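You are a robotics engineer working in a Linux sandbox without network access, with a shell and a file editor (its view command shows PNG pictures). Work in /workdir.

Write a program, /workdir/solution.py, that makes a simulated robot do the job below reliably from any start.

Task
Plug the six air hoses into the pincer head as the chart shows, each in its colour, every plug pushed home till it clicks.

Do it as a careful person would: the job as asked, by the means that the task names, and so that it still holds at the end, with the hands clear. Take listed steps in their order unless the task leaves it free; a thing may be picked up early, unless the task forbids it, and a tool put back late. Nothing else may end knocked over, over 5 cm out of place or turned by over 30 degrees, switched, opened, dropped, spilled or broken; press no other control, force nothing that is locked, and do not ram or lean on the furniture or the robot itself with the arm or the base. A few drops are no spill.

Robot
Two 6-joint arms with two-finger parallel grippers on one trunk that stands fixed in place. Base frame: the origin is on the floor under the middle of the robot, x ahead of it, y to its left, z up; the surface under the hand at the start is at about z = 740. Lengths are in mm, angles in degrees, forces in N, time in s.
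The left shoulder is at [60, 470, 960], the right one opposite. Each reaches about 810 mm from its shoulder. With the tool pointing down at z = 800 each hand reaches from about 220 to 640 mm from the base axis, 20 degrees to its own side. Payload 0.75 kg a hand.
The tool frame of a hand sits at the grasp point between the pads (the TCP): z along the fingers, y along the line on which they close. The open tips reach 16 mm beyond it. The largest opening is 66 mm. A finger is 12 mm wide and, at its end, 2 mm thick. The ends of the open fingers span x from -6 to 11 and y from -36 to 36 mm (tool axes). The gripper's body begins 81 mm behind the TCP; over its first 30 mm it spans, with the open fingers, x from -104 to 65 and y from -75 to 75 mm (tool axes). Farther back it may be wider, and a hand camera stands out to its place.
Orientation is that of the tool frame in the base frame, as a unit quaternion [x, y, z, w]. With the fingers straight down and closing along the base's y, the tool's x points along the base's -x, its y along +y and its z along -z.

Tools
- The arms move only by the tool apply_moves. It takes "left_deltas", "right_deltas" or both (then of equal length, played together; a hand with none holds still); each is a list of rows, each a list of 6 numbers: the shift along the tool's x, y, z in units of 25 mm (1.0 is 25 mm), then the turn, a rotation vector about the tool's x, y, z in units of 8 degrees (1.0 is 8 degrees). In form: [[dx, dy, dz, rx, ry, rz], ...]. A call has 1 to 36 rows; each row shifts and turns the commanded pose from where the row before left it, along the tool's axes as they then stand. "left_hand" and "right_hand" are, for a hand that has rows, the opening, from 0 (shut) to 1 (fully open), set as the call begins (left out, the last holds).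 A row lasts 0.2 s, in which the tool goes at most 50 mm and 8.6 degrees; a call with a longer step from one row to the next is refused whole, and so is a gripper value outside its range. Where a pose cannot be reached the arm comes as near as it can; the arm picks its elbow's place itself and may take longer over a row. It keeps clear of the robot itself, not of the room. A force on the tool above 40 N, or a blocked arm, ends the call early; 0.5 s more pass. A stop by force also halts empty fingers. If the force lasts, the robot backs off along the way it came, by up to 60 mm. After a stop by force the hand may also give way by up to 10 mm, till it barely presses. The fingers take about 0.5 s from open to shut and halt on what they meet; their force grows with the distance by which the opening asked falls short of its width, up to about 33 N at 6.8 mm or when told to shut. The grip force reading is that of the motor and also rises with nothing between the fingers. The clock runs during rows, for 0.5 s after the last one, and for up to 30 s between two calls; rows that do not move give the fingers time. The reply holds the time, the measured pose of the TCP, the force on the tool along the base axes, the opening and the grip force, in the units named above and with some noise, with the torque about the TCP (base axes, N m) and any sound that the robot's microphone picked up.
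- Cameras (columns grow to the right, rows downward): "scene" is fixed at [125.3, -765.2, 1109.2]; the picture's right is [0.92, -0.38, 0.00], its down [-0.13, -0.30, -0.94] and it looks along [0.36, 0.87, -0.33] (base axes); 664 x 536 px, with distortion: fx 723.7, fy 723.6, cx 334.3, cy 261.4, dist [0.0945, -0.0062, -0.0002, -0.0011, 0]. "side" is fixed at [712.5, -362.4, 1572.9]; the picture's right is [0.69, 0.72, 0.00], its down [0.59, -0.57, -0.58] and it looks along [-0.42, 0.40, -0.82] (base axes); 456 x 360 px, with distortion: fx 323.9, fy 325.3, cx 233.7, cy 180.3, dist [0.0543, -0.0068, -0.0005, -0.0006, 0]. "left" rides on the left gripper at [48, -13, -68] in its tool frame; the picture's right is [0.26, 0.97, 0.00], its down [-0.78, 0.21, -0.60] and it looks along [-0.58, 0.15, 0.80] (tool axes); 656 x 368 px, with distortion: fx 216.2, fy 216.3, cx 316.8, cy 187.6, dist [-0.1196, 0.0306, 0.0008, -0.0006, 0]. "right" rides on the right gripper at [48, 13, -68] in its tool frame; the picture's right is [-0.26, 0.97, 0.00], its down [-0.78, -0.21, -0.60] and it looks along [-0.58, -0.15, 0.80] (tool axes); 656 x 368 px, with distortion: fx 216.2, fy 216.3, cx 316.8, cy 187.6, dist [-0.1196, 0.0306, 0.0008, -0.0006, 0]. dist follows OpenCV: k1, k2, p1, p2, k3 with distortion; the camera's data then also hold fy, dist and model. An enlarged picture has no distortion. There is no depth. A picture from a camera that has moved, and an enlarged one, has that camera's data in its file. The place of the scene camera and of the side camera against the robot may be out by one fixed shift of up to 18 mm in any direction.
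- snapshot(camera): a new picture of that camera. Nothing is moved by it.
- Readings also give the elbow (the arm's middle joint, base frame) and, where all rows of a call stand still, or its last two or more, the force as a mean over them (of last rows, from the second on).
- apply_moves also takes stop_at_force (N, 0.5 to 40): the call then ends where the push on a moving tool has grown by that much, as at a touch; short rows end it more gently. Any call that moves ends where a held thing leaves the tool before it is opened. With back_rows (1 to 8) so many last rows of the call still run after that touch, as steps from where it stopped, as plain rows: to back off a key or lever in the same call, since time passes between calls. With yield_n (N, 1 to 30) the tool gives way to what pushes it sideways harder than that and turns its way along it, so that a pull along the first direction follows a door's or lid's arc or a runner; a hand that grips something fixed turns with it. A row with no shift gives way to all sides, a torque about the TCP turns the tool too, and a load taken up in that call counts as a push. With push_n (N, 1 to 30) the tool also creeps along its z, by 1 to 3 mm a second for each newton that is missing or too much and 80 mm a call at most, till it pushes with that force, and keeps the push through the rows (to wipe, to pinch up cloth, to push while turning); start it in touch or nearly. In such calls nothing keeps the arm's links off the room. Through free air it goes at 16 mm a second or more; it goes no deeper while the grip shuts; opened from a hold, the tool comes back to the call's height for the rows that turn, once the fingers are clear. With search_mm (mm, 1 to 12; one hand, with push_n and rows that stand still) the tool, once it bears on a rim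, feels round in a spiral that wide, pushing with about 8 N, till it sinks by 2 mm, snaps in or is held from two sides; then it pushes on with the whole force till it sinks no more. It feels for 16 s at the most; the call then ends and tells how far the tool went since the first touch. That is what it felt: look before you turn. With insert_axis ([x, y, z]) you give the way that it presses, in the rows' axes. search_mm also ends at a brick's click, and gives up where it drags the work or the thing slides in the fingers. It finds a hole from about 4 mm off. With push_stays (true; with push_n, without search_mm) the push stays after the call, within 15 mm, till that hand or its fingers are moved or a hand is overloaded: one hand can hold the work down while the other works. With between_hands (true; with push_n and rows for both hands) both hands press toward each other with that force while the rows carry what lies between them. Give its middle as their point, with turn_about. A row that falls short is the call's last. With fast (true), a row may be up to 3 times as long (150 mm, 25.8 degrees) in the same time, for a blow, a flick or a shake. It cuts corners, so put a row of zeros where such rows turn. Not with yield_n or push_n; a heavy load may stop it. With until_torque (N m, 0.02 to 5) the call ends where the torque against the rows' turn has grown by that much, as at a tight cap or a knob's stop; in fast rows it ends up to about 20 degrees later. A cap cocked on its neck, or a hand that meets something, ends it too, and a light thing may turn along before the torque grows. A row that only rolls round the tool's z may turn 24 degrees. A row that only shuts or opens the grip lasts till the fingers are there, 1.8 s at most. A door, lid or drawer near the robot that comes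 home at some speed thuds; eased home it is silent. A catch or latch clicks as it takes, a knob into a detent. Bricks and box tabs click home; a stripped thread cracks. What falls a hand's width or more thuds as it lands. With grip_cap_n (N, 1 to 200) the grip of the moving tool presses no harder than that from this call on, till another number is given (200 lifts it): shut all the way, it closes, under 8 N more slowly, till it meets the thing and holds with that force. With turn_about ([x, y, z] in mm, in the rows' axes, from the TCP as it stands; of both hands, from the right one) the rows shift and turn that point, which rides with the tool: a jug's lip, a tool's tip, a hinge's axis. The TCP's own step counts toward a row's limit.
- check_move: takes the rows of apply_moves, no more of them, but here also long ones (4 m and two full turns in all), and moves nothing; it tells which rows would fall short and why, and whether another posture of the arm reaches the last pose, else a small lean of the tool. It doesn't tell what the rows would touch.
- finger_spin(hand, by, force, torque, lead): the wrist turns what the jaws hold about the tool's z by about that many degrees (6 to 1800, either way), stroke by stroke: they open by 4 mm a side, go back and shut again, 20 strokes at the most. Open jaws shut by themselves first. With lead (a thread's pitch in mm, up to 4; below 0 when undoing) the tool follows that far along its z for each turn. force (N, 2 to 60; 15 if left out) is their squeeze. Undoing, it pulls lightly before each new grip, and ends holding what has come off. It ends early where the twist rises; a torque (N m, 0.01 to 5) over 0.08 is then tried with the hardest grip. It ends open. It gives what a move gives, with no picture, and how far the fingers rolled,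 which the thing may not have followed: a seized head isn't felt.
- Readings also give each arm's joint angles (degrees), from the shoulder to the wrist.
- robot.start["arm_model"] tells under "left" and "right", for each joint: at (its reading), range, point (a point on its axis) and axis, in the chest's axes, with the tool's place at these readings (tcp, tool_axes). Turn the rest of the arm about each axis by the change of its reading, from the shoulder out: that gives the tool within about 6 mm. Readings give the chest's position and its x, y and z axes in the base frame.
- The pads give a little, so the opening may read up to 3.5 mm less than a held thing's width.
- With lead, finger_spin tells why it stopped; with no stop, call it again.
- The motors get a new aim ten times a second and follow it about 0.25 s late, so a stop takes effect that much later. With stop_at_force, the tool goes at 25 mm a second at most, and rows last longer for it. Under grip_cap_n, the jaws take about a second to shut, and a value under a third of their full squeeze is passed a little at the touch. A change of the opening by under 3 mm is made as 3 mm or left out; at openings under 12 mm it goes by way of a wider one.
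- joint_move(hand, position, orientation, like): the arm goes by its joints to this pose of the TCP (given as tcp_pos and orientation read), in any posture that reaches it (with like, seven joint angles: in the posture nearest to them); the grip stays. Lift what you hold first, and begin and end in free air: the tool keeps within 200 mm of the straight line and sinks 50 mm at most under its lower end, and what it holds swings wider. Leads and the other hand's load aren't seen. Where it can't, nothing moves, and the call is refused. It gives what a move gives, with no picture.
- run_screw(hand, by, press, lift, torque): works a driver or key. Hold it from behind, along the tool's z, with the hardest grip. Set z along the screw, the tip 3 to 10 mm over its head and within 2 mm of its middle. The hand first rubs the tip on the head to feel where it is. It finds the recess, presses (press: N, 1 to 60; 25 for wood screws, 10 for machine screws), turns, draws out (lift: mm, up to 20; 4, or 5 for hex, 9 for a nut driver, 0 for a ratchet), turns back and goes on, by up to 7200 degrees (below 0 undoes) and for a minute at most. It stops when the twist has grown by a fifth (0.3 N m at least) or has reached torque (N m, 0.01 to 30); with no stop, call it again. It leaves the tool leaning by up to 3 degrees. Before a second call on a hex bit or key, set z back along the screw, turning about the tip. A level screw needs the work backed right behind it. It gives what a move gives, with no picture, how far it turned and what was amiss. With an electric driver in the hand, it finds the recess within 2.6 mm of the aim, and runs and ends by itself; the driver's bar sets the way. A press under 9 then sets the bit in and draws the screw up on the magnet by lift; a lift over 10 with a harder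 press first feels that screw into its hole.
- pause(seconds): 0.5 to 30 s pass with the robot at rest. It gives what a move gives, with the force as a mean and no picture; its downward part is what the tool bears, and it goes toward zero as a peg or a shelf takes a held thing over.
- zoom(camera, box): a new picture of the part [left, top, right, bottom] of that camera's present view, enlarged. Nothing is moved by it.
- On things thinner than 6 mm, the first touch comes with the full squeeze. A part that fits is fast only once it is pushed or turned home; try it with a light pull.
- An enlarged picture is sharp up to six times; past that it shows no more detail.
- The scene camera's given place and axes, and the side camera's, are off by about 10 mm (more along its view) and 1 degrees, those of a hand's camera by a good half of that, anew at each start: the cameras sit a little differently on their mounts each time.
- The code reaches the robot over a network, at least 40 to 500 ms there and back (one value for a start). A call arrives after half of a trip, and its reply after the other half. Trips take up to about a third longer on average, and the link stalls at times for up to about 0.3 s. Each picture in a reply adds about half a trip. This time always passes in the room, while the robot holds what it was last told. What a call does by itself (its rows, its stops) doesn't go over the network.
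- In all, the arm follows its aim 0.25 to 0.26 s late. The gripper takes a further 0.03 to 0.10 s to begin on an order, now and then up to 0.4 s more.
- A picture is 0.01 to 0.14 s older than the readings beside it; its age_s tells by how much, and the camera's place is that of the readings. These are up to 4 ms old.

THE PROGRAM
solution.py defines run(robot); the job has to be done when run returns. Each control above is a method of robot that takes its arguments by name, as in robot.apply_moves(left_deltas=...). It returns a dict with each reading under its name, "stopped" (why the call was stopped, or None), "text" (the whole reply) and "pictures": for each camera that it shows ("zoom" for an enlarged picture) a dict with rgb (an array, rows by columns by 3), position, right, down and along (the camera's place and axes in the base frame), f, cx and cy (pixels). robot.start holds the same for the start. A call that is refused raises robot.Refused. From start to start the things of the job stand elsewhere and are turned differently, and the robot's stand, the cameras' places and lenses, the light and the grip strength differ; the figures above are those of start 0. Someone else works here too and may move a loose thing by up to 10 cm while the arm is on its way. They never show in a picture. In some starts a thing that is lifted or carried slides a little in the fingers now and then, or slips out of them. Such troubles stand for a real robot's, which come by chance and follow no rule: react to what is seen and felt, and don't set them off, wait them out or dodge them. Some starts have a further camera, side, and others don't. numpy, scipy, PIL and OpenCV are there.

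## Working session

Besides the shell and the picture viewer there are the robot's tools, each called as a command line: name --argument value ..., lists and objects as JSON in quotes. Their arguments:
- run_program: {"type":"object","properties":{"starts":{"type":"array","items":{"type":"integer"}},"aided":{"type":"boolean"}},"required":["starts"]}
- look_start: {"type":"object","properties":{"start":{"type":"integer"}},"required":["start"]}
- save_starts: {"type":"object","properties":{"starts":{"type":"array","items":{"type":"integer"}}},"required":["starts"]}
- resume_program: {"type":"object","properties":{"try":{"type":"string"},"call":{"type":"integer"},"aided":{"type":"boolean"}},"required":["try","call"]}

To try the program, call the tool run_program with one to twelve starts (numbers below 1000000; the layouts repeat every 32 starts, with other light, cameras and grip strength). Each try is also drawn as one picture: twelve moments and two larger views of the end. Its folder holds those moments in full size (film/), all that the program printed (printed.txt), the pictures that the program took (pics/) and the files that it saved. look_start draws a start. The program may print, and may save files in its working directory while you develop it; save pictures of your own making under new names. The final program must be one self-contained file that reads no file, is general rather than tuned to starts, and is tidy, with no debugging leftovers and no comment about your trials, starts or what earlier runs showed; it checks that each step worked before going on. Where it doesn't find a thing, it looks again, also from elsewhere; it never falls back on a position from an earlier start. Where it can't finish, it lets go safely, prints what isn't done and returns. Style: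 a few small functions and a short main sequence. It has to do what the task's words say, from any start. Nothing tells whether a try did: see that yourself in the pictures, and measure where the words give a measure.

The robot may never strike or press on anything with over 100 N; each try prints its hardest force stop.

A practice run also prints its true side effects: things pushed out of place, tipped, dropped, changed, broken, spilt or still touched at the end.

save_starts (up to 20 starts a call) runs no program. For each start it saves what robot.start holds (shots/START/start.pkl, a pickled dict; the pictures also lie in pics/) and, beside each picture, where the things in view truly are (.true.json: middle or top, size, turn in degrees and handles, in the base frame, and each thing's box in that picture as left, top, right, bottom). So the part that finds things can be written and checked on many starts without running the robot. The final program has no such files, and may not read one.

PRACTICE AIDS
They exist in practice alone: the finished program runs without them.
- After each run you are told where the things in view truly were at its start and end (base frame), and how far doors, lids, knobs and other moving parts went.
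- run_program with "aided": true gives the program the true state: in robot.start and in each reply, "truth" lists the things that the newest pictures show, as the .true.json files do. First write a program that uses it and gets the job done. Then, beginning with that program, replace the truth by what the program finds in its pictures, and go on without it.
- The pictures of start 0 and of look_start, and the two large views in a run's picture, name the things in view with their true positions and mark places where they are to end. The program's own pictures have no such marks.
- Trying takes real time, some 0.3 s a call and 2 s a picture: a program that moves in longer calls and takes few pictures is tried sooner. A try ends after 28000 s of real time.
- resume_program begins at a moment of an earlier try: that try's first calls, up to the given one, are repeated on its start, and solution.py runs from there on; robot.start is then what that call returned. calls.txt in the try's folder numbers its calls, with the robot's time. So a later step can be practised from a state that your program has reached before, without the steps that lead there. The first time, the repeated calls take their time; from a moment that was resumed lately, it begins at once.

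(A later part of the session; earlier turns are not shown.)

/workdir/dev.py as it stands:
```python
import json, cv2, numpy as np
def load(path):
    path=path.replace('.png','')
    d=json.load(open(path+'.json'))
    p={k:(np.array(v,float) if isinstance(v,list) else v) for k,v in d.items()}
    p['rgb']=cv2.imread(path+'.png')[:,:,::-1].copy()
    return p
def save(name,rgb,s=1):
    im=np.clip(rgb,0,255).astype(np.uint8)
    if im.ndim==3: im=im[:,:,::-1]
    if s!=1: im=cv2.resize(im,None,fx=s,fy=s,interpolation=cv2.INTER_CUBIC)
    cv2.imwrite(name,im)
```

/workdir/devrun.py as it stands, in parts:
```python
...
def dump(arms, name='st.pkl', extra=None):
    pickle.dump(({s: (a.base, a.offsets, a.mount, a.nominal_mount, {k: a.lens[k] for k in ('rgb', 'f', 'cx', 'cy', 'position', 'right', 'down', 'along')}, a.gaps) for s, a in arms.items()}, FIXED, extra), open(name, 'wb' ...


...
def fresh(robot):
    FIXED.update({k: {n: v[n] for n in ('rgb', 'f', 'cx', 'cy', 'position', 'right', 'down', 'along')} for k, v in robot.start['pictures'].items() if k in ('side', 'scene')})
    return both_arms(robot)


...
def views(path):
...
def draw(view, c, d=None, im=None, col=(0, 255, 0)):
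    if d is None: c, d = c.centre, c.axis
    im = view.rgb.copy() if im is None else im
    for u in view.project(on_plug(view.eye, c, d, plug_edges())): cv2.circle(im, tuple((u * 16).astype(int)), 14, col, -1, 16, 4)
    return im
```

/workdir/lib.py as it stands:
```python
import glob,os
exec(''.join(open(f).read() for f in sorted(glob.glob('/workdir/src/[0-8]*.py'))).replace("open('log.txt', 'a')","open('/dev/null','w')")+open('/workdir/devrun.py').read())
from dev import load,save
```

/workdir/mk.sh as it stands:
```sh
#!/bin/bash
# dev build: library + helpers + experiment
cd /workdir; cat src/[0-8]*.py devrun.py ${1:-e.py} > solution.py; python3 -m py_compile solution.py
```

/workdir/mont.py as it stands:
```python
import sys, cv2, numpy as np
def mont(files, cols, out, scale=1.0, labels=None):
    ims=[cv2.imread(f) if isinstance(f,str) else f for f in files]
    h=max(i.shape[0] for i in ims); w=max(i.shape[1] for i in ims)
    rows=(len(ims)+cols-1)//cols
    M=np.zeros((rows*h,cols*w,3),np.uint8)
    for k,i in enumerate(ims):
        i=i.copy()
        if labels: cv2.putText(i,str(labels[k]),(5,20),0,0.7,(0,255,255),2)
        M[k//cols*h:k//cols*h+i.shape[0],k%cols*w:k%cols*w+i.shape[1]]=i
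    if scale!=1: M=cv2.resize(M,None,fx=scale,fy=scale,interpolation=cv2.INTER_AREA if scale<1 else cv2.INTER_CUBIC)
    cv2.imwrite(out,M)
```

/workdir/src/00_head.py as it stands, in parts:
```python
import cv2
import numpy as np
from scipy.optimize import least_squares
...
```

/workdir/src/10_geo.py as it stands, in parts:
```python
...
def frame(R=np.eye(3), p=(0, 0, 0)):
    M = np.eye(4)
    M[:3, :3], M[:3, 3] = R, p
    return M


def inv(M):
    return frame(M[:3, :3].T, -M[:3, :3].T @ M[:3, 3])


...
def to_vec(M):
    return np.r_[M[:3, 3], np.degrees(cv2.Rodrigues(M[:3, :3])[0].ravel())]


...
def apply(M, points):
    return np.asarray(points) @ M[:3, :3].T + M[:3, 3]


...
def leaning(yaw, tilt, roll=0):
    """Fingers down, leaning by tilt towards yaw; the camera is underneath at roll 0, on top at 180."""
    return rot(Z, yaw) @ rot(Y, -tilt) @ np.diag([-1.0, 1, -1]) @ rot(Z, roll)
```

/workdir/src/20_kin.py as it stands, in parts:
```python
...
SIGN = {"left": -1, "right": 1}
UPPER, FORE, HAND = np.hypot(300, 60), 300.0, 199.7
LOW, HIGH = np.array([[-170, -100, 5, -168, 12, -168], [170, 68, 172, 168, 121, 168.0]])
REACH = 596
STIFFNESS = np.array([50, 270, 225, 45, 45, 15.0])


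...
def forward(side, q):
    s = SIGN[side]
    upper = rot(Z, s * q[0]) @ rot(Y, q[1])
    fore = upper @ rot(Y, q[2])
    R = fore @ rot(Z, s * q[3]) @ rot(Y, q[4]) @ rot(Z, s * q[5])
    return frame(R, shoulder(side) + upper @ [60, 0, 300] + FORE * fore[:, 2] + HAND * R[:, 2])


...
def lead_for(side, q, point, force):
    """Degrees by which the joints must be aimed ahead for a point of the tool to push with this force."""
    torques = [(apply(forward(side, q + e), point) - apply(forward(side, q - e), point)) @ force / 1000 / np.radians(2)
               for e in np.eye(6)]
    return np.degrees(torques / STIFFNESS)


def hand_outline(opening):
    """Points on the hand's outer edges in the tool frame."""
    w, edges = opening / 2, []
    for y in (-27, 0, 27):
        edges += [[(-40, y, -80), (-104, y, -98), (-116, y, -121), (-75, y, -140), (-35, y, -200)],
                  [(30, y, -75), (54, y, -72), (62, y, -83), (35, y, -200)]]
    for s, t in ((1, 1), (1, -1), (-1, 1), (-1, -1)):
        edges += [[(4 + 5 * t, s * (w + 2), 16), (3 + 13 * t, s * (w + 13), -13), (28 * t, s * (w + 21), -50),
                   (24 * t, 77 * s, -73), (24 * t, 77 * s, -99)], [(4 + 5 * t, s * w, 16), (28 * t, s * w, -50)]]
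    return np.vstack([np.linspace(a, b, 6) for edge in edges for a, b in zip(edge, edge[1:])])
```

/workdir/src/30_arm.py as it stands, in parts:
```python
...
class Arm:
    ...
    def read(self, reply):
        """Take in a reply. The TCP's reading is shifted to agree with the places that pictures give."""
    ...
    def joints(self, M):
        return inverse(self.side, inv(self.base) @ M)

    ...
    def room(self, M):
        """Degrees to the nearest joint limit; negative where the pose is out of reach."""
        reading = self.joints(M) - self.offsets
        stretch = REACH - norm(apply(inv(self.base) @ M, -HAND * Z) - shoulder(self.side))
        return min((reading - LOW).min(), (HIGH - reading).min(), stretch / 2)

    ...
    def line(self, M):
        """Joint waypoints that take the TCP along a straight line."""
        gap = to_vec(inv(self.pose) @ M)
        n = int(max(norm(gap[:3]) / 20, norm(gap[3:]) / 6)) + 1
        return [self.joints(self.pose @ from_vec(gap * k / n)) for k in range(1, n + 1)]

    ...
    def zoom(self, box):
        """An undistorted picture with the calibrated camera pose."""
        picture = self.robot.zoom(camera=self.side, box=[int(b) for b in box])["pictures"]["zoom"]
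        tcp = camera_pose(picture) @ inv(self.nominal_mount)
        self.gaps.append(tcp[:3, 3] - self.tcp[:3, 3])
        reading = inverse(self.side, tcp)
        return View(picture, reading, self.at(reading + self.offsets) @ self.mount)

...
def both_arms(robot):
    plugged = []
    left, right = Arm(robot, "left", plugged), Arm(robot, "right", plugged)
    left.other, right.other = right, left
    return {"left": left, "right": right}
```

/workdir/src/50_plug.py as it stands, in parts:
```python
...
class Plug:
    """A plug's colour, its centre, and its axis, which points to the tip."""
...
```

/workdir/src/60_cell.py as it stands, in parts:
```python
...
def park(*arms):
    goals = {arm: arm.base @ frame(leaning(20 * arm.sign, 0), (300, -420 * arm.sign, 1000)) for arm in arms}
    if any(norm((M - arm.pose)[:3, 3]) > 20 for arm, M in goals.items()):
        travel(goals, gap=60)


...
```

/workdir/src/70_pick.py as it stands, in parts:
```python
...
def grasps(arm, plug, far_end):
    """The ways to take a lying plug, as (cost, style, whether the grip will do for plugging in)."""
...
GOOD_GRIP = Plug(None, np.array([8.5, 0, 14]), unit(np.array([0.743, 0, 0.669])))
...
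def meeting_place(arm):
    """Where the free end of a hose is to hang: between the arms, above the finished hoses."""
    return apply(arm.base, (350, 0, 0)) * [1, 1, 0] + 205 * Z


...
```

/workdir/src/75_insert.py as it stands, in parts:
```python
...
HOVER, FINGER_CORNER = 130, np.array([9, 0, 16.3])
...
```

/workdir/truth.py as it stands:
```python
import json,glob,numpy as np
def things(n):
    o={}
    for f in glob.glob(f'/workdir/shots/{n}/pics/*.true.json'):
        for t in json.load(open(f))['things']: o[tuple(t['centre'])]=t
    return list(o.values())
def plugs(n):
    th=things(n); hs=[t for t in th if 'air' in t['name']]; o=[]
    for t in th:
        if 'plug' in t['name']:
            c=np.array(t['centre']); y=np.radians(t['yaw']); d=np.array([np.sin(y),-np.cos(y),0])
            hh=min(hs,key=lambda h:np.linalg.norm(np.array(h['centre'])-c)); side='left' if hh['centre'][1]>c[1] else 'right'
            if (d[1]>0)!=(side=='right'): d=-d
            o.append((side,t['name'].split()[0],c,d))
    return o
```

resume_program --try "030_start28" --call 367 --aided true

```text
start 28: the program ran to its end; ended at 886 s after 21 calls; force stops 0; side effects: wh plug3b is still touched; picture: runs/032_start28/film.png
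truly, at the start (base frame, mm): blue air hose middle [330.0, 428.0, 743.0]; blue hose plug middle [332.0, 327.0, 747.0], turned 15.0 degrees; blue hose plug middle [375.0, 338.0, 747.0], turned 15.0 degrees; red air hose middle [499.0, 415.0, 743.0]; red hose plug middle [434.0, 338.0, 747.0], turned -27.0 degrees; red hose plug middle [473.0, 318.0, 747.0], turned 152.0 degrees; red air hose middle [702.0, 385.0, 743.0]; red hose plug middle [652.0, 297.0, 747.0], turned -16.0 degrees; red hose plug middle [694.0, 284.0, 747.0], turned 163.0 degrees; red air hose middle [339.0, -220.0, 743.0]; red hose plug middle [312.0, -122.0, 747.0], turned -179.0 degrees; red hose plug middle [356.0, -120.0, 747.0], turned -178.0 degrees; blue air hose middle [554.0, -239.0, 743.0]; blue hose plug middle [481.0, -169.0, 747.0], turned -157.0 degrees; blue hose plug middle [518.0, -145.0, 747.0], turned 34.0 degrees; blue air hose middle [659.0, -231.0, 743.0]
truly, at the end (base frame, mm): blue air hose middle [330.0, 428.0, 743.0]; blue hose plug middle [332.0, 327.0, 747.0], turned 15.0 degrees; blue hose plug middle [375.0, 338.0, 747.0], turned 15.0 degrees; red air hose middle [499.0, 415.0, 743.0]; red hose plug middle [434.0, 338.0, 747.0], turned -27.0 degrees; red hose plug middle [473.0, 318.0, 747.0], turned 152.0 degrees; red air hose middle [483.0, 157.0, 835.0]; red hose plug middle [505.0, 100.0, 791.0], turned 170.0 degrees; red hose plug middle [439.0, 120.0, 791.0], turned 46.0 degrees; red air hose middle [481.0, 150.0, 887.0]; red hose plug middle [505.0, 195.0, 791.0], turned 85.0 degrees; red hose plug middle [436.0, 85.0, 803.0], turned 92.0 degrees; blue air hose middle [542.0, -246.0, 743.0]; blue hose plug middle [481.0, -169.0, 747.0], turned 29.0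 degrees; blue hose plug middle [517.0, -147.0, 747.0], turned -159.0 degrees; blue air hose middle [500.0, 56.0, 795.0]
[330.0, 428.0, 743.0], 'corners': [[370.0, 358.0, 747.0], [335.0, 492.0, 742.0], [296.0, 482.0, 742.0], [327.0, 347.0, 747.0]], 'top_z': 747.0}, {'name': 'blue hose plug', 'centre': [332.0, 327.0, 747.0], 'size': [14.0, 14.0, 42.0], 'yaw': 15.0, 'tilt': 90, 'foot_top_z': [740.0, 754.0]}, {'name': 'blue hose plug', 'centre': [375.0, 338.0, 747.0], 'size': [14.0, 14.0, 42.0], 'yaw': 15.0, 'tilt': 90, 'foot_top_z': [740.0, 754.0]}, {'name': 'red air hose', 'centre': [499.0, 415.0, 743.0], 'corners': [[542.0, 459.0, 742.0], [511.0, 477.0, 742.0], [444.0, 357.0, 747.0], [483.0, 336.0, 747.0]], 'top_z': 747.0}, {'name': 'red hose plug', 'centre': [434.0, 338.0, 747.0], 'size': [14.0, 14.0, 42.0], 'yaw': -27.0, 'tilt': 90, 'foot_top_z': [740.0, 754.0]}, {'name': 'red hose plug', 'centre': [473.0, 318.0, 747.0], 'size': [14.0, 14.0, 42.0], 'yaw': 152.0, 'tilt': 90, 'foot_top_z': [740.0, 754.0]}, {'name': 'red air hose', 'centre': [482.0, 156.0, 835.0], 'corners': [[504.0, 209.0, 824.0], [479.0, 212.0, 845.0], [432.0, 112.0, 823.0], [505.0, 100.0, 812.0]], 'top_z': 851.0}, {'name': 'red hose plug', 'centre': [505.0, 100.0, 791.0], 'size': [14.0, 14.0, 42.0], 'yaw': 170.0, 'tilt': 0, 'foot_top_z': [770.0, 812.0]}, {'name': 'red hose plug', 'centre': [438.0, 119.0, 791.0], 'size': [14.0, 14.0, 42.0], 'yaw': 46.0, 'tilt': 2, 'foot_top_z': [770.0, 813.0]}, {'name': 'red air hose', 'centre': [478.0, 148.0, 884.0], 'corners': [[509.0, 192.0, 869.0], [506.0, 196.0, 841.0], [436.0, 81.0, 836.0], [437.0, 81.0, 822.0]], 'top_z': 947.0}, {'name': 'red hose plug', 'centre': [505.0, 195.0, 791.0], 'size': [14.0, 14.0, 42.0], 'yaw': 85.0, 'tilt': 0, 'foot_top_z': [770.0, 812.0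]}, {'name': 'red hose plug', 'centre': [438.0, 80.0, 796.0], 'size': [14.0, 14.0, 42.0], 'yaw': 90.0, 'tilt': 1, 'foot_top_z': [775.0, 817.0]}, {'name': 'blue air hose', 'centre': [542.0, -246.0, 743.0], 'corners': [[582.0, -298.0, 742.0], [525.0, -167.0, 747.0], [491.0, -187.0, 747.0], [555.0, -307.0, 742.0]], 'top_z': 747.0}, {'name': 'blue hose plug', 'centre': [481.0, -169.0, 747.0], 'size': [14.0, 14.0, 42.0], 'yaw': 29.0, 'tilt': 90, 'foot_top_z': [740.0, 754.0]}, {'name': 'blue hose plug', 'centre': [517.0, -147.0, 747.0], 'size': [14.0, 14.0, 42.0], 'yaw': -159.0, 'tilt': 90, 'foot_top_z': [740.0, 754.0]}, {'name': 'blue air hose', 'centre': [500.0, 56.0, 795.0], 'corners': [[570.0, 100.0, 817.0], [570.0, 100.0, 812.0], [424.0, 38.0, 812.0], [431.0, 31.0, 796.0]], 'top_z': 842.0}], 'pictures': {}}
```

```bash
cd /workdir; ls runs | tail -3; cut -c1-130 runs/031_start9/log.txt; echo; cut -c1-130 runs/032_start28/log.txt; head -c 900 runs/032_start28/printed.txt; python3 - <<'E'
from lib import *
from mont import mont
ims=[draw(v,ex[0])[:,:,::-1] for t,v,ex in views('032_start28')]
f=sorted(glob.glob('runs/032_start28/pics/*zoom.png'))[-1]
mont(ims+[cv2.resize(cv2.imread(f),(466,373))],2,'v/a.png',1)
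E
```

```text
030_start9
031_start9
032_start28
   l 534.0 p [125.8   9.4  27.9] e [ 0.7  0.8 -0.3] F [0.2 0.2 0.5] q [ 44  63  47  11  26 -14] w 22.3 
   l 536.6 p [125.9   1.1  55.1] e [-3.4 -2.4 -1.4] F [ 2.2 -2.3  2.1] q [ 45  62  43  10  30 -12] w 22.5 
   l 539.0 p [130.4   3.8  56.9] e [1.2 0.3 0.4] F [ 4.  -2.5  1.8] q [ 44  62  42   9  31 -11] w 22.5 
   l 541.4 p [129.    3.8  54.5] e [-0.2  0.3 -2. ] F [ 1.7 -0.9  1.4] q [ 44  62  42   9  31 -12] w 22.5 
   l 543.2 p [128.5   3.8  53.8] e [-0.5  0.  -0.7] F [-2.   2.2  2.2] q [ 44  62  42   9  31 -12] w 2.5 
   l 544.8 p [128.7   4.2  52.6] e [ 4.5 -6.2 21.8] F [ 2.1 -1.8  9.4] q [ 44  62  43   8  30 -11] w 2.5 
     press 7 sunk 3.9 [ 0.4 -0.2  0. ]
   l 546.6 p [127.2   3.6  52.4] e [  8.2 -10.6  38. ] F [-4.   3.8 14.2] q [ 44  62  43   9  31 -11] w 2.5 
     press 12 sunk 4.1 [ 0.7 -0.6  0. ]
   l 548.3 p [128.4   5.1  51.2] e [  6.8 -18.6  48.4] F [ 0.2 -0.3 18.4] q [ 44  62  42   8  31 -11] w 2.5 
     press 16 sunk 5.3 [ 1.9 -0.7  0. ]
   l 550.0 p [126.9   5.   50. ] e [ 11.3 -19.9  59.5] F [ 0.3 -1.6 21.4] q [ 44  62  43   9  31 -12] w 2.5 
     press 20 sunk 6.5 [ 2.5 -1.6  0. ]
   l 551.7 p [128.3   6.3  49.2] e [ 12.2 -23.4  67. ] F [ 5.2 -5.6 22.8] q [ 44  62  43   9  31 -12] w 2.5 
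     press 23 sunk 7.3 [ 3.8 -2.5  0. ]
   l 553.4 p [128.    6.4  48.8] e [ 20.  -20.1  74.6] F [-8.3  8.8 25.3] q [ 44  62  43   9  31 -11] w 2.5 
     press 26 sunk 7.7 [ 4.4 -4.2  0. ]
   l 555.0 p [126.8   4.9  48.2] e [ 22.6 -15.5  72.5] F [-2.6  3.5 24.4] q [ 44  62  42   8  31 -11] w 2.5  heard: snap
     press 26 sunk 8.2 [ 5.1 -5.9  0. ]
   l 556.7 p [128.4   2.   48.4] e [-0.8 -1.5  0.1] F [-7.4  8.7  2.4] q [ 45  63  42   9  30 -11] w 2.5 
     press 0 sunk 8.1 [ 0. -0.  0.]

route left 33 lift 50.0 0.0 50.0
   l 859.8 p [-41.5  -3.8  66.3] e [1.3 0.6 0.4] F [-3.   4.7  1.4] q [ 59  25 113 -88  28 116] w 25.5 
   l 862.0 p [-24.2 -15.8  46.8] e [-2.3 -3.8  0.9] F [-1.2  1.7  2.8] q [ 57  30 109 -92  26 119] w 25.5 
   l 863.7 p [ -6.  -18.   34.2] e [-1.6  0.4 -1. ] F [-3.2  4.3  3. ] q [ 55  33 106 -93  25 119] w 25.5 
   l 865.7 p [  1.5 -19.7  34.3] e [ 5.9 -1.3  5.1] F [0.1 0.1 2.9] q [ 54  34 105 -93  25 118] w 25.2 
   l 867.8 p [ -3.  -18.6  28.7] e [ 1.4 -0.2 -0.5] F [ 1.1 -1.2  3. ] q [ 55  34 105 -94  26 119] w 25.5 
   l 869.8 p [ -3.8 -18.1  28.3] e [ 0.6  0.3 -0.9] F [ 1.2 -1.3  1.9] q [ 55  34 105 -94  26 120] w 25.5 
   l 871.9 p [ -4.  -18.   27.9] e [-0.2  0.1 -0.4] F [ 0.5 -0.4  3.9] q [ 55  34 105 -94  26 120] w 12.2 
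shut [ 7.8 -0.5 12.9] [ 7.5 -0.   6.7]
   l 873.4 p [ -4.1 -18.1  27.9] e [-2.2  1.4 -6.1] F [ 4.  -3.1 -1.6] q [ 55  34 105 -94  26 119] w 12.2 
     press -3 sunk -0.0 [0. 0. 0.]
   l 874.8 p [ -4.3 -18.1  28.1] e [ -4.9   2.4 -11.1] F [ 1.9 -2.8 -4.5] q [ 55  34 105 -94  26 119] w 12.2 
     press -6 sunk -0.2 [0.1 0.1 0. ]
   l 876.3 p [ -4.4 -18.1  28.1] e [ -7.2   2.5 -14.9] F [ 0.7 -3.4 -6.1] q [ 55  34 105 -94  26 120] w 12.2 
     press -8 sunk -0.2 [0.2 0.1 0. ]
   l 877.7 p [ -4.8 -18.1  28.2] e [-10.    2.4 -18.4] F [ 2.  -2.2 -9.7] q [ 55  34 105 -94  26 119] w 12.2 
     press -10 sunk -0.3 [0.5 0.2 0. ]
   l 879.2 p [ -5.  -18.5  28.4] e [-13.4   1.2 -22.2] F [  0.8  -2.4 -11.1] q [ 55  34 105 -93  26 119] w 12.2 
     press -12 sunk -0.5 [0.9 0.2 0. ]
   l 880.6 p [ -4.7 -18.6  29. ] e [-17.5  -1.1 -25.6] F [ -1.2  -2.4 -10.5] q [ 55  34 105 -94  27 119] w 12.2 
     press -14 sunk -1.1 [1.5 0.5 0. ]
   l 882.1 p [ -4.5 -19.   30.4] e [-21.2  -3.4 -28.5] F [-3.4 -2.4 -9. ] q [ 56  34 105 -94  27 119] w 12.2 
     press -16 sunk -2.5 [2.  0.9 0. ]
   l 883.6 p [  9.6 -11.   44.7] e [-11.    2.1 -18.9] F [-2.2  0.7 -3.9] q [ 54  33 105 -94  28 119] w 12.6 
     press -18 sunk -16.9 [2.2 1.5 0. ]
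   l 885.1 p [ -4.7 -14.4  35.2] e [-0.6  3.6 -9.5] F [ 3.8 -4.8 -4.4] q [ 55  33 106 -89  26 115] w 12.6 
     press 0 sunk -7.3 [-0. -0.  0.]
{'stopped': None, 'text': 'left hand would fall short: row 2 (row 2: the arm is stretched; short by 357.0 mm and 0.0 degrees; no clear posture reaches the last pose from here)', 'left hand would fall short': 'row 2 (row 2: the arm is stretched; short by 357.0 mm and 0.0 degrees; no clear posture reaches the last pose from here)', 'truth': [{'name': 'blue air hose', 'centre': [330.0, 428.0, 743.0], 'corners': [[370.0, 358.0, 747.0], [335.0, 492.0, 742.0], [296.0, 482.0, 742.0], [327.0, 347.0, 747.0]], 'top_z': 747.0}, {'name': 'blue hose plug', 'centre': [332.0, 327.0, 747.0], 'size': [14.0, 14.0, 42.0], 'yaw': 15.0, 'tilt': 90, 'foot_top_z': [740.0, 754.0]}, {'name': 'blue hose plug', 'centre': [375.0, 338.0, 747.0], 'size': [14.0, 14.0, 42.0], 'yaw': 15.0, 'tilt': 90, 'foot_top_z': [740.0, 754.0]}, {'name': 'red air hose', 'centre': [499.0, 415.0, 743.0], 'corners': [[542.0, 459.0, 742.
```

View /workdir/v/a.png

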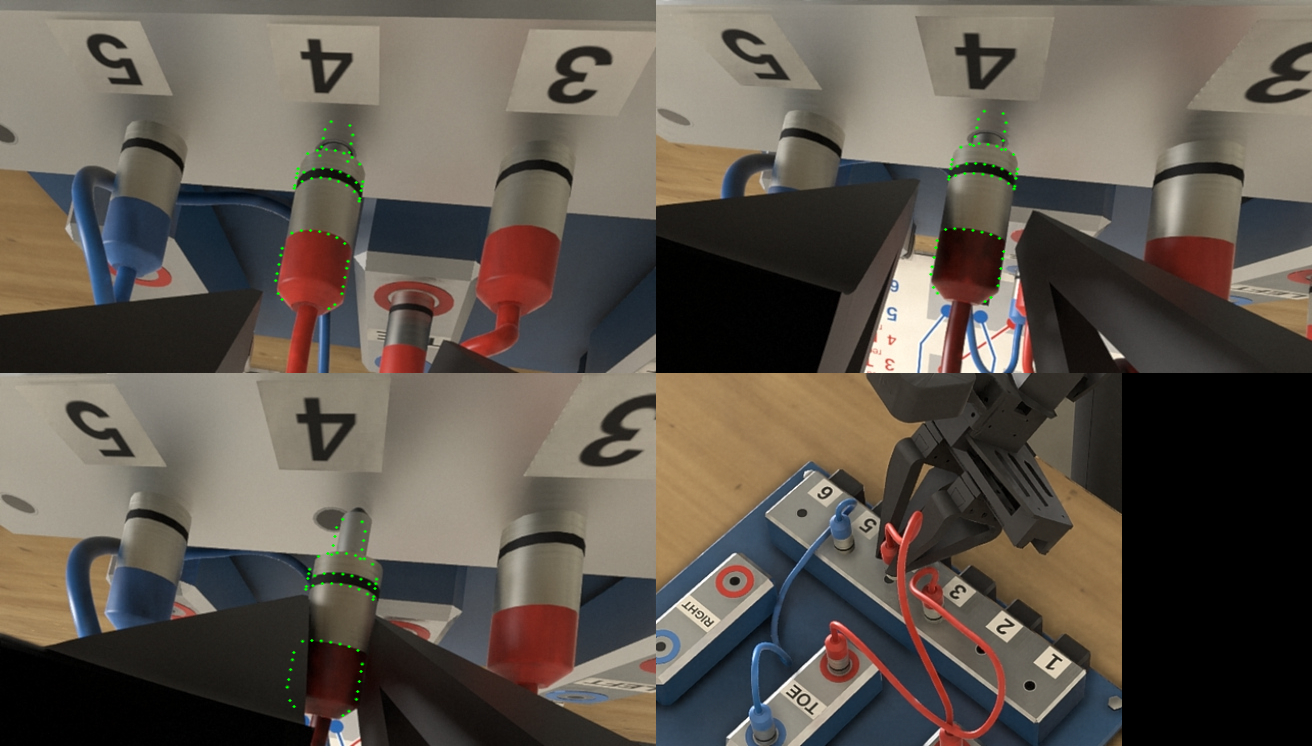

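```bash
cd /workdir; cat > e.py <<'E'


def run(robot):
    arms = fresh(robot); park(*arms.values()); rnd = np.random.default_rng(1); out = []
    for side, count in (('left', 420), ('right', 80)):
        arm = arms[side]; s = -arm.sign; arm.base = frame(); k = 0
        while k < count:
            kind = k % 3
            if kind == 0: M = frame(leaning(s * rnd.uniform(-140, -45), rnd.choice([0, 20, 42, 42]), 180), (rnd.uniform(190, 330), s * rnd.uniform(60, 400), 755))
            if kind == 1: M = frame(leaning(s * rnd.uniform(-70, 15), 48), (rnd.uniform(280, 370), s * rnd.uniform(-250, 250), rnd.uniform(740, 950)))
            if kind == 2: M = frame(leaning(s * rnd.uniform(-125, -30), rnd.uniform(40, 90), rnd.choice([0, 0, 90, -90])), (rnd.uniform(170, 330), s * rnd.uniform(-150, 330), rnd.uniform(900, 1300)))
            if arm.room(M) < 1: continue
            k += 1
            poses = [forward(side, q) for q in np.linspace(arm.q, arm.joints(M), 9)]
            rows = [(to_vec(inv(a) @ b) / [25, 25, 25, 8, 8, 8]).tolist() for a, b in zip(poses, poses[1:])]
            r = robot.check_move(**{side + '_deltas': rows})
            out.append((side, kind, M, arm.joints(M), r['text']))
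    pickle.dump(out, open('probe.pkl', 'wb'))
E
./mk.sh
```

```text
(no output)
```

run_program --starts '[6]' --aided true

```text
start 6: the program ran to its end; ended at 234 s after 501 calls; force stops 0; side effects: none; picture: runs/033_start6/film.png
truly, at the start (base frame, mm): blue air hose middle [341.0, 289.0, 743.0]; blue hose plug middle [280.0, 208.0, 747.0], turned -25.0 degrees; blue hose plug middle [320.0, 190.0, 747.0], turned -24.0 degrees; red air hose middle [413.0, 308.0, 743.0]; red hose plug middle [376.0, 214.0, 747.0], turned -8.0 degrees; red hose plug middle [420.0, 207.0, 747.0], turned 172.0 degrees; red air hose middle [531.0, 245.0, 743.0]; red hose plug middle [472.0, 164.0, 747.0], turned -23.0 degrees; red hose plug middle [512.0, 146.0, 747.0], turned 156.0 degrees; red air hose middle [255.0, -331.0, 743.0]; red hose plug middle [254.0, -230.0, 747.0], turned 166.0 degrees; red hose plug middle [298.0, -239.0, 747.0], turned 167.0 degrees; blue air hose middle [409.0, -411.0, 743.0]; blue hose plug middle [382.0, -314.0, 747.0], turned 172.0 degrees; blue hose plug middle [426.0, -311.0, 747.0], turned 3.0 degrees; blue air hose middle [527.0, -355.0, 743.0]
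truly, at the end (base frame, mm): blue air hose middle [341.0, 289.0, 743.0]; blue hose plug middle [280.0, 208.0, 747.0], turned -25.0 degrees; blue hose plug middle [320.0, 190.0, 747.0], turned -24.0 degrees; red air hose middle [413.0, 308.0, 743.0]; red hose plug middle [376.0, 214.0, 747.0], turned -8.0 degrees; red hose plug middle [420.0, 207.0, 747.0], turned 172.0 degrees; red air hose middle [531.0, 245.0, 743.0]; red hose plug middle [472.0, 164.0, 747.0], turned -23.0 degrees; red hose plug middle [512.0, 146.0, 747.0], turned 156.0 degrees; red air hose middle [255.0, -331.0, 743.0]; red hose plug middle [254.0, -230.0, 747.0], turned 166.0 degrees; red hose plug middle [298.0, -239.0, 747.0], turned 167.0 degrees; blue air hose middle [409.0, -411.0, 743.0]; blue hose plug middle [382.0, -314.0, 747.0], turned 172.0 degrees; blue hose plug middle [426.0, -311.0, 747.0], turned 3.0 degrees; blue air hose middle [527.0, -355.0, 743.0]
```

```bash
cd /workdir; cat > t.py <<'E'
from lib import *
import re,collections
P=pickle.load(open('runs/033_start6/probe.pkl','rb'))
print(collections.Counter(re.sub(r'[\d.]+','#',t)[:110] for *_,t in P).most_common(8))
im=np.full((700,1500,3),255,np.uint8)
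for side,kind,M,q,t in P:
    bad='body' in t
    w=apply(M,-HAND*Z)*[1,-SIGN[side],1]
    col=(0,0,255) if bad else (0,160,0) if 'short' not in t else (255,0,0)
    cv2.circle(im,(int(500*kind+50+w[0]*1.2),int(450-w[1]*0.75)),3,col,-1)
for k in range(3):
    for x in range(0,400,50): cv2.line(im,(int(500*k+50+x*1.2),0),(int(500*k+50+x*1.2),700),(220,220,220)); cv2.putText(im,str(x),(int(500*k+50+x*1.2),690),0,.4,0)
for y in range(-300,600,100): cv2.line(im,(0,int(450-y*.75)),(1500,int(450-y*.75)),(220,220,220)); cv2.putText(im,str(y),(0,int(450-y*.75)),0,.4,0)
cv2.imwrite('v/a.png',im)
E
python3 t.py
```

```text
[('every row is in reach', 421), ("left hand would fall short: row # (row #: the arm would meet the robot's body; short by # mm and # degrees; no", 46), ("left hand would fall short: row #, # (row #: the arm would meet the robot's body; short by # mm and # degrees;", 16), ("right hand would fall short: row # (row #: the arm would meet the robot's body; short by # mm and # degrees; n", 9), ("right hand would fall short: row #, # (row #: the arm would meet the robot's body; short by # mm and # degrees", 5), ("left hand would fall short: row # (row #: the arm would meet the robot's body; short by # mm and # degrees; an", 3)]
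```

View /workdir/v/a.png

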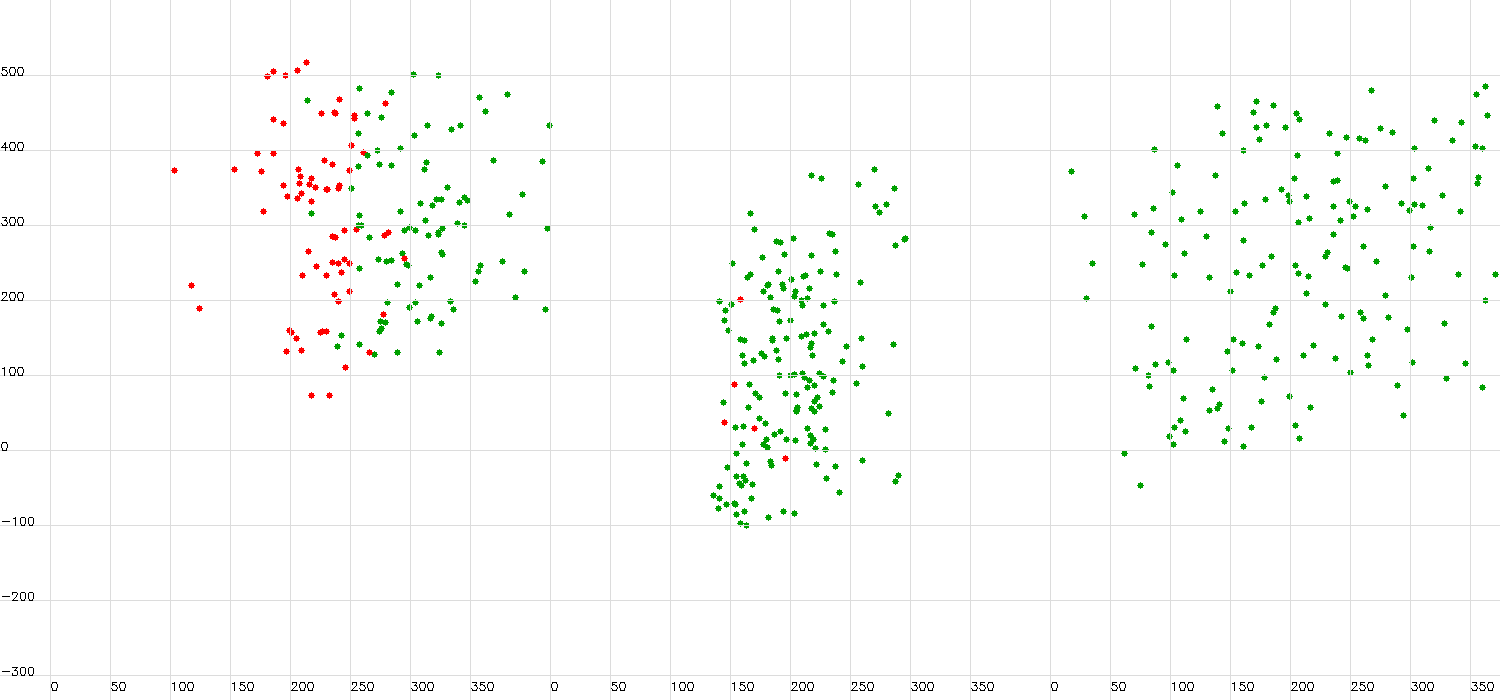

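```bash
cd /workdir; cat > t.py <<'E'
from lib import *
P=pickle.load(open('runs/033_start6/probe.pkl','rb'))
bad=np.array(['body' in t for *_,t in P]); pts=np.array([apply(M,hand_outline(66)) for s,k,M,q,t in P])
res=[]
for x0 in range(120,260,4):
  for z0 in range(730,900,5):
    for y0 in (300,400,500,900):
      d=np.maximum(np.maximum(pts[...,0]-x0,pts[...,2]-z0),abs(pts[...,1])-y0).min(1)
      res.append((((d<0)!=bad).sum(),((d>=0)&bad).sum(),x0,z0,y0))
res.sort(); print(res[:6]); print([r for r in res if r[1]==0][:3])
_,_,x0,z0,y0=res[0]; d=np.maximum(np.maximum(pts[...,0]-x0,pts[...,2]-z0),abs(pts[...,1])-y0).min(1)
for i in np.nonzero((d<0)!=bad)[0][:30]: print(bad[i],P[i][1],P[i][2][:3,3].round(),'z',P[i][2][:3,2].round(2)*10,d[i].round(),P[i][4][-95:-50] if bad[i] else '')
E
python3 t.py
```

```text
[(np.int64(5), np.int64(0), 172, 825, 500), (np.int64(5), np.int64(0), 172, 825, 900), (np.int64(6), np.int64(1), 168, 835, 500), (np.int64(6), np.int64(1), 168, 835, 900), (np.int64(6), np.int64(2), 168, 830, 500), (np.int64(6), np.int64(2), 168, 830, 900)]
[(np.int64(5), np.int64(0), 172, 825, 500), (np.int64(5), np.int64(0), 172, 825, 900), (np.int64(8), np.int64(0), 176, 820, 500)]
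False 1 [294.   5. 770.] z [ 7.3  1.4 -6.7] -6.0 
False 1 [288. -94. 794.] z [ 7.4 -0.8 -6.7] -2.0 
False 1 [ 284. -128.  786.] z [ 6.3 -4.  -6.7] -1.0 
False 1 [282.  27. 771.] z [ 4.3 -6.1 -6.7] -4.0 
False 0 [260.  73. 755.] z [ 1.  -3.3 -9.4] -0.0 
```

```bash
cd /workdir; cat > t.py <<'E'
from lib import *
st,_,_=pickle.load(open('runs/030_start0/st.pkl','rb'))
base,off=st['left'][:2]; print(off, inv(base)[:3,3])
q=np.array([79.4,54,68,-71,67,116.])
for F in (0,14,20,25,30):
    M=forward('left',q-off+lead_for('left',q,FINGER_CORNER,-F*Z)); p=apply(M,hand_outline(2))
    d=np.maximum(p[:,0]-172,p[:,2]-825); print(F,M[:3,3],apply(M,-HAND*Z),d.min(),p[d.argmin()])
P=pickle.load(open('runs/033_start6/probe.pkl','rb'))
for s,k,M,q,t in P:
    w=apply(M,-HAND*Z)
    if k==1 and w[0]<175 and w[2]<930: print('body' in t,w.round(),end=';')
E
python3 t.py; grep -h "plug.*791\|plug.*79[45]" runs/030_start0/printed.txt | head -3 | cut -c1-300
```

```text
[-0.2 -0.1 -0.4  2.5 -1.9 -3.2] [344.1  47.  782.2]
0 [337.4 -51.8 843. ] [155.8 -52.4 926.2] 25.583985370046122 [197.6 -27.1 849.7]
14 [331.3 -43.6 812.3] [155.  -48.2 906.1] 18.751275352599237 [173.9 -20.7 843.8]
20 [328.5 -39.6 799.4] [154.7 -46.1 897.5] 9.466957335758707 [173.4 -71.8 834.5]
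25 [326.  -36.1 788.7] [154.3 -44.3 890.5] 1.7566851066918616 [171.9 -69.2 826.8]
30 [323.4 -32.5 778.2] [154.  -42.3 883.4] -3.744900041514171 [168.3 -12.7 820.9]
False [149. 159. 914.];True [170.  29. 879.];False [148. -23. 904.];False [162.  32. 928.];False [140. -77. 927.];False [159. -47. 919.];False [151. 194. 920.];False [168. -65. 901.];True [154.  87. 900.];True [159. 201. 879.];False [164. -18. 907.];False [162. 145. 915.];True [146.  37. 888.];False [154.  30. 927.];False [156.  -5. 912.];False [174. -42. 892.];
```

```bash
cd /workdir; python3 - <<'E'
s=open('src/30_arm.py').read()
s=s.replace('''        """Degrees to the nearest joint limit; negative where the pose is out of reach."""''','''        """About how many degrees the arm is from a joint limit or from its stand; negative if out of reach."""''')
s=s.replace('''        return min((reading - LOW).min(), (HIGH - reading).min(), stretch / 2)''','''        stand = (apply(forward(self.side, reading), hand_outline(66))[:, [0, 2]] - STAND).max(1).min()
        return min((reading - LOW).min(), (HIGH - reading).min(), stretch / 2, stand / 2)''')
open('src/30_arm.py','w').write(s)
s=open('src/20_kin.py').read()
s=s.replace('REACH = 596\n','REACH = 596\nSTAND = np.array([172, 825])  # the robot\'s own stand reaches this far ahead and this high\n').replace('def hand_outline','@functools.lru_cache\ndef hand_outline')
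open('src/20_kin.py','w').write(s)
s=open('src/00_head.py').read()
s=s.replace('import cv2\n','import functools\n\nimport cv2\n')
open('src/00_head.py','w').write(s)
E
cat >> lib.py <<'E'


class FakeRobot:
    def __init__(s,n=0): s.start=pickle.load(open(f'/workdir/shots/{n}/start.pkl','rb'))
def fake(hx,hy):
    arms=both_arms(FakeRobot())
    for a in arms.values(): a.base=frame(p=(-hx,-hy,-783)); a.mount=a.nominal_mount
    return arms
E
cat > t.py <<'E'
from lib import *
import truth
H=pickle.load(open('heads.pkl','rb'))
H.update({0:(0,344,47,0),1:(0,438,100,0),3:(0,338,-50,0),6:(0,338,-50,0),9:(0,438,-50,0),18:(0,400,0,0),21:(0,371,-111,0),28:(0,438,100,0),17:(0,420,-50,0)})
pickle.dump(H,open('heads.pkl','wb'))
for n in range(32):
    arms=fake(*H[n][1:3]); P=sorted(truth.plugs(n),key=lambda p:(p[0],p[2][0])); out=''
    for side,col,c,d in P:
        arm=arms[side]; pl=Plug(col,apply(arm.base,c),d)
        g=sorted(grasps(arm,pl,True),key=lambda g:g[0])
        out+=' %s%d:%s'%(col[0],c[0],'XX' if not g else ('d%d'%abs(g[0][1][1]) if g[0][2] else 'I'))
    print(n,int(H[n][1]),int(H[n][2]),out.replace(':d0',''))
E
python3 t.py
```

```text
0 344 47  b268 b312 r384 r427 r534 r576 r231 r269 b333 b376
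1 438 100  b311 b350 r456 r502 r544 r585 r362 r406 b449 b491
2 342 -129  b230 b270 r366 r405 r474 r518 r248:d16 r292 b333 b377
3 338 -50  b206:XX b248 r328 r368 r465 r509 r217:I r265 b321 b363
4 384 60  b267 b305 r386 r500 r544 r254 r295 r423:XX b431 b475
5 435 63  r372 b390 r416 b432 r531 r574 r342 r386 b485 b528
6 338 -50  b280 b320 r376 r420 r472 r512:d8 r254:I r298 b382 b426
7 339 72  b222:d8 b262 r325 r364 r497:d8 r535:I r264 r308 b379 b422
8 396 6  b267 b310 r403 r444 r573:d8 r612:I r316 r352 b385 b427
9 438 -50  b364 b406 r447 r491 r551:I r585:I r350 r391 b465 b508
10 357 -30  b248 b296 r375 r418 r531 r572 r214:I r257 b352 b394
11 381 -60  b313 b355 r408 r452 r527 r570 r292 r336 b384 b427
12 351 54  b213:d16 b255 r319 r363 r482 r516:d8 r210:XX r254 b323 b367
13 387 6  b261:I b303 r392 r432 r498:I r529 r304 r343 b404 b446
14 411 -6  b313 b356 r421 r465 r547 r590 r270 r304 b409 b445
15 321 -117  b231:I b274 r316 r359 r583:XX r624:XX r260 r299 b360 b408
16 354 111  b273 b316 r367 r410 r499 r540 r209:d16 r248 b383 b426
17 420 -50  b332 b375 r474 r516 r592:d16 r634:I r357 r393 b456 b498
18 400 0  b255:d16 b298 r417 r457 r623:I r663:XX r253:I r296 b378 b422
19 393 -9  b298 b331 r430 r468 r573:d8 r614:I r333 r377 b423 b466
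20 336 36  b207:XX b251:d8 r359 r471 r514 r260 r302 r318:XX b381 b424
21 371 -111  b306 b349 r431:d8 r467 r599:I r636:XX r301 r345 b381 b424
22 429 96  b319 b356 r482 r526 r596:d8 r639:I r382 r426 b440 b484
23 357 105  b239 b275 r368 r411 r508 r552 r218:d16 r260 b301 b344
24 408 15  b320 b364 r410 r454 r598 r639 r311 r355 b403 b447
25 387 -39  b263:d16 b306 r422 r466 r554 r597:d8 r267:I r309 b405 b448
26 408 -24  b332 b372 r430 r471 r514 r557 r325 r370 b392 b432
27 390 -3  b346 b390 r393 r436 r494 r532 r331 r366 b413 b456
28 438 100  b332 b375 r434 r473 r652:I r694:XX r312 r356 b481 b518:d8
29 447 33  b330 b373 r469 r510 r640 r684:d16 r350 r392 b439 b483
30 390 -57  b267 b307 r376 r420 r567 r610 r300 r344 b416 b457
31 372 84  b310 b356 r423 r459 r508 r544 r252:d8 r296 b408 b451
```

```bash
cd /workdir; cat > t.py <<'E'
from lib import *
arms=fake(400,0); arm=arms['right']; arm.held=GOOD_GRIP
for yaw in (85,70,55):
  for roll in (90,120,-90,-120):
    R=leaning(yaw,85,roll); ax=R@GOOD_GRIP.axis
    M=frame(R,meeting_place(arm)+325*Z+50*ax*[1,1,0]-R@GOOD_GRIP.centre)
    s=''
    for p in ((-70,-260),(0,-260),(100,-260),(-70,-140)):
        s+=' | %.0f %.0f'%(arm.room(frame(leaning(yaw,10,roll),[*p,230])),arm.room(frame(R,[*p,530])))
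    print(yaw,roll,'tip',ax*10,arm.joints(M).round(),round(arm.room(M)),s,arm.joints(frame(leaning(yaw,10,roll),[-70,-260,230])).round())
print(arm.joints(frame(leaning(90,42,180),[20,-260,-30])).round(),arm.joints(frame(leaning(75,48,0),[-50,0,205])).round())
E
python3 t.py
```

```text
85 90 tip [-6.8  7.3 -0.6] [50.  7. 68. 62. 40. 31.] 28  | 48 37 | 45 37 | 32 17 | 46 48 [ 33.  -7. 107.   8.  73.  36.]
85 120 tip [-5.8  7.5  3.1] [50.  7. 68. 63. 40. 60.] 28  | 48 37 | 45 37 | 32 17 | 46 48 [ 33.  -7. 107.   8.  73.  66.]
85 -90 tip [ 8.   6.  -0.6] [  44.   15.   56.   64.   47. -149.] 18  | 24 2 | 19 1 | 14 8 | 40 6 [  33.   -7.  107.    8.   73. -144.]
85 -120 tip [7.  6.4 3.1] [  44.   14.   58.   64.   46. -180.] -12  | -6 4 | -11 5 | -8 -2 | 10 0 [  33.   -7.  107.    8.   73. -174.]
70 90 tip [-4.7  8.8 -0.6] [57.  4. 71. 34. 24. 57.] 12  | 50 54 | 47 54 | 35 35 | 48 27 [ 34.  -8. 109.   6.  71.  53.]
70 120 tip [-3.7  8.8  3.1] [57.  4. 72. 36. 23. 85.] 11  | 50 54 | 47 54 | 35 35 | 48 27 [ 34.  -8. 109.   6.  71.  83.]
70 -90 tip [ 9.3  3.7 -0.6] [  49.    8.   67.   47.   30. -135.] 18  | 41 7 | 35 4 | 30 6 | 48 16 [  34.   -8.  109.    6.   71. -127.]
70 -120 tip [8.4 4.4 3.1] [  49.    7.   68.   47.   29. -165.] 3  | 11 -1 | 5 2 | -0 0 | 26 -10 [  34.   -8.  109.    6.   71. -157.]
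55 90 tip [-2.3  9.7 -0.6] [ 64.   5.  70. -25.  22. 114.] 10  | 51 32 | 49 35 | 37 38 | 49 8 [ 36.  -9. 109.   3.  70.  70.]
55 120 tip [-1.3  9.4  3.1] [ 64.   5.  71. -25.  21. 144.] 9  | 51 32 | 49 35 | 37 38 | 49 8 [ 36.  -9. 109.   3.  70. 100.]
55 -90 tip [ 9.9  1.2 -0.6] [ 56.   4.  71.  -2.  20. -89.] 8  | 51 20 | 49 12 | 37 9 | 49 8 [  36.   -9.  109.    3.   70. -110.]
55 -120 tip [9.3 2.  3.1] [  56.    4.   72.   -3.   19. -117.] 7  | 28 -10 | 21 -6 | 16 -3 | 43 8 [  36.   -9.  109.    3.   70. -140.]
[ 12.  36. 115.  71.  44.  42.] [ 52.  15.  97.  38.  27. -51.]
```

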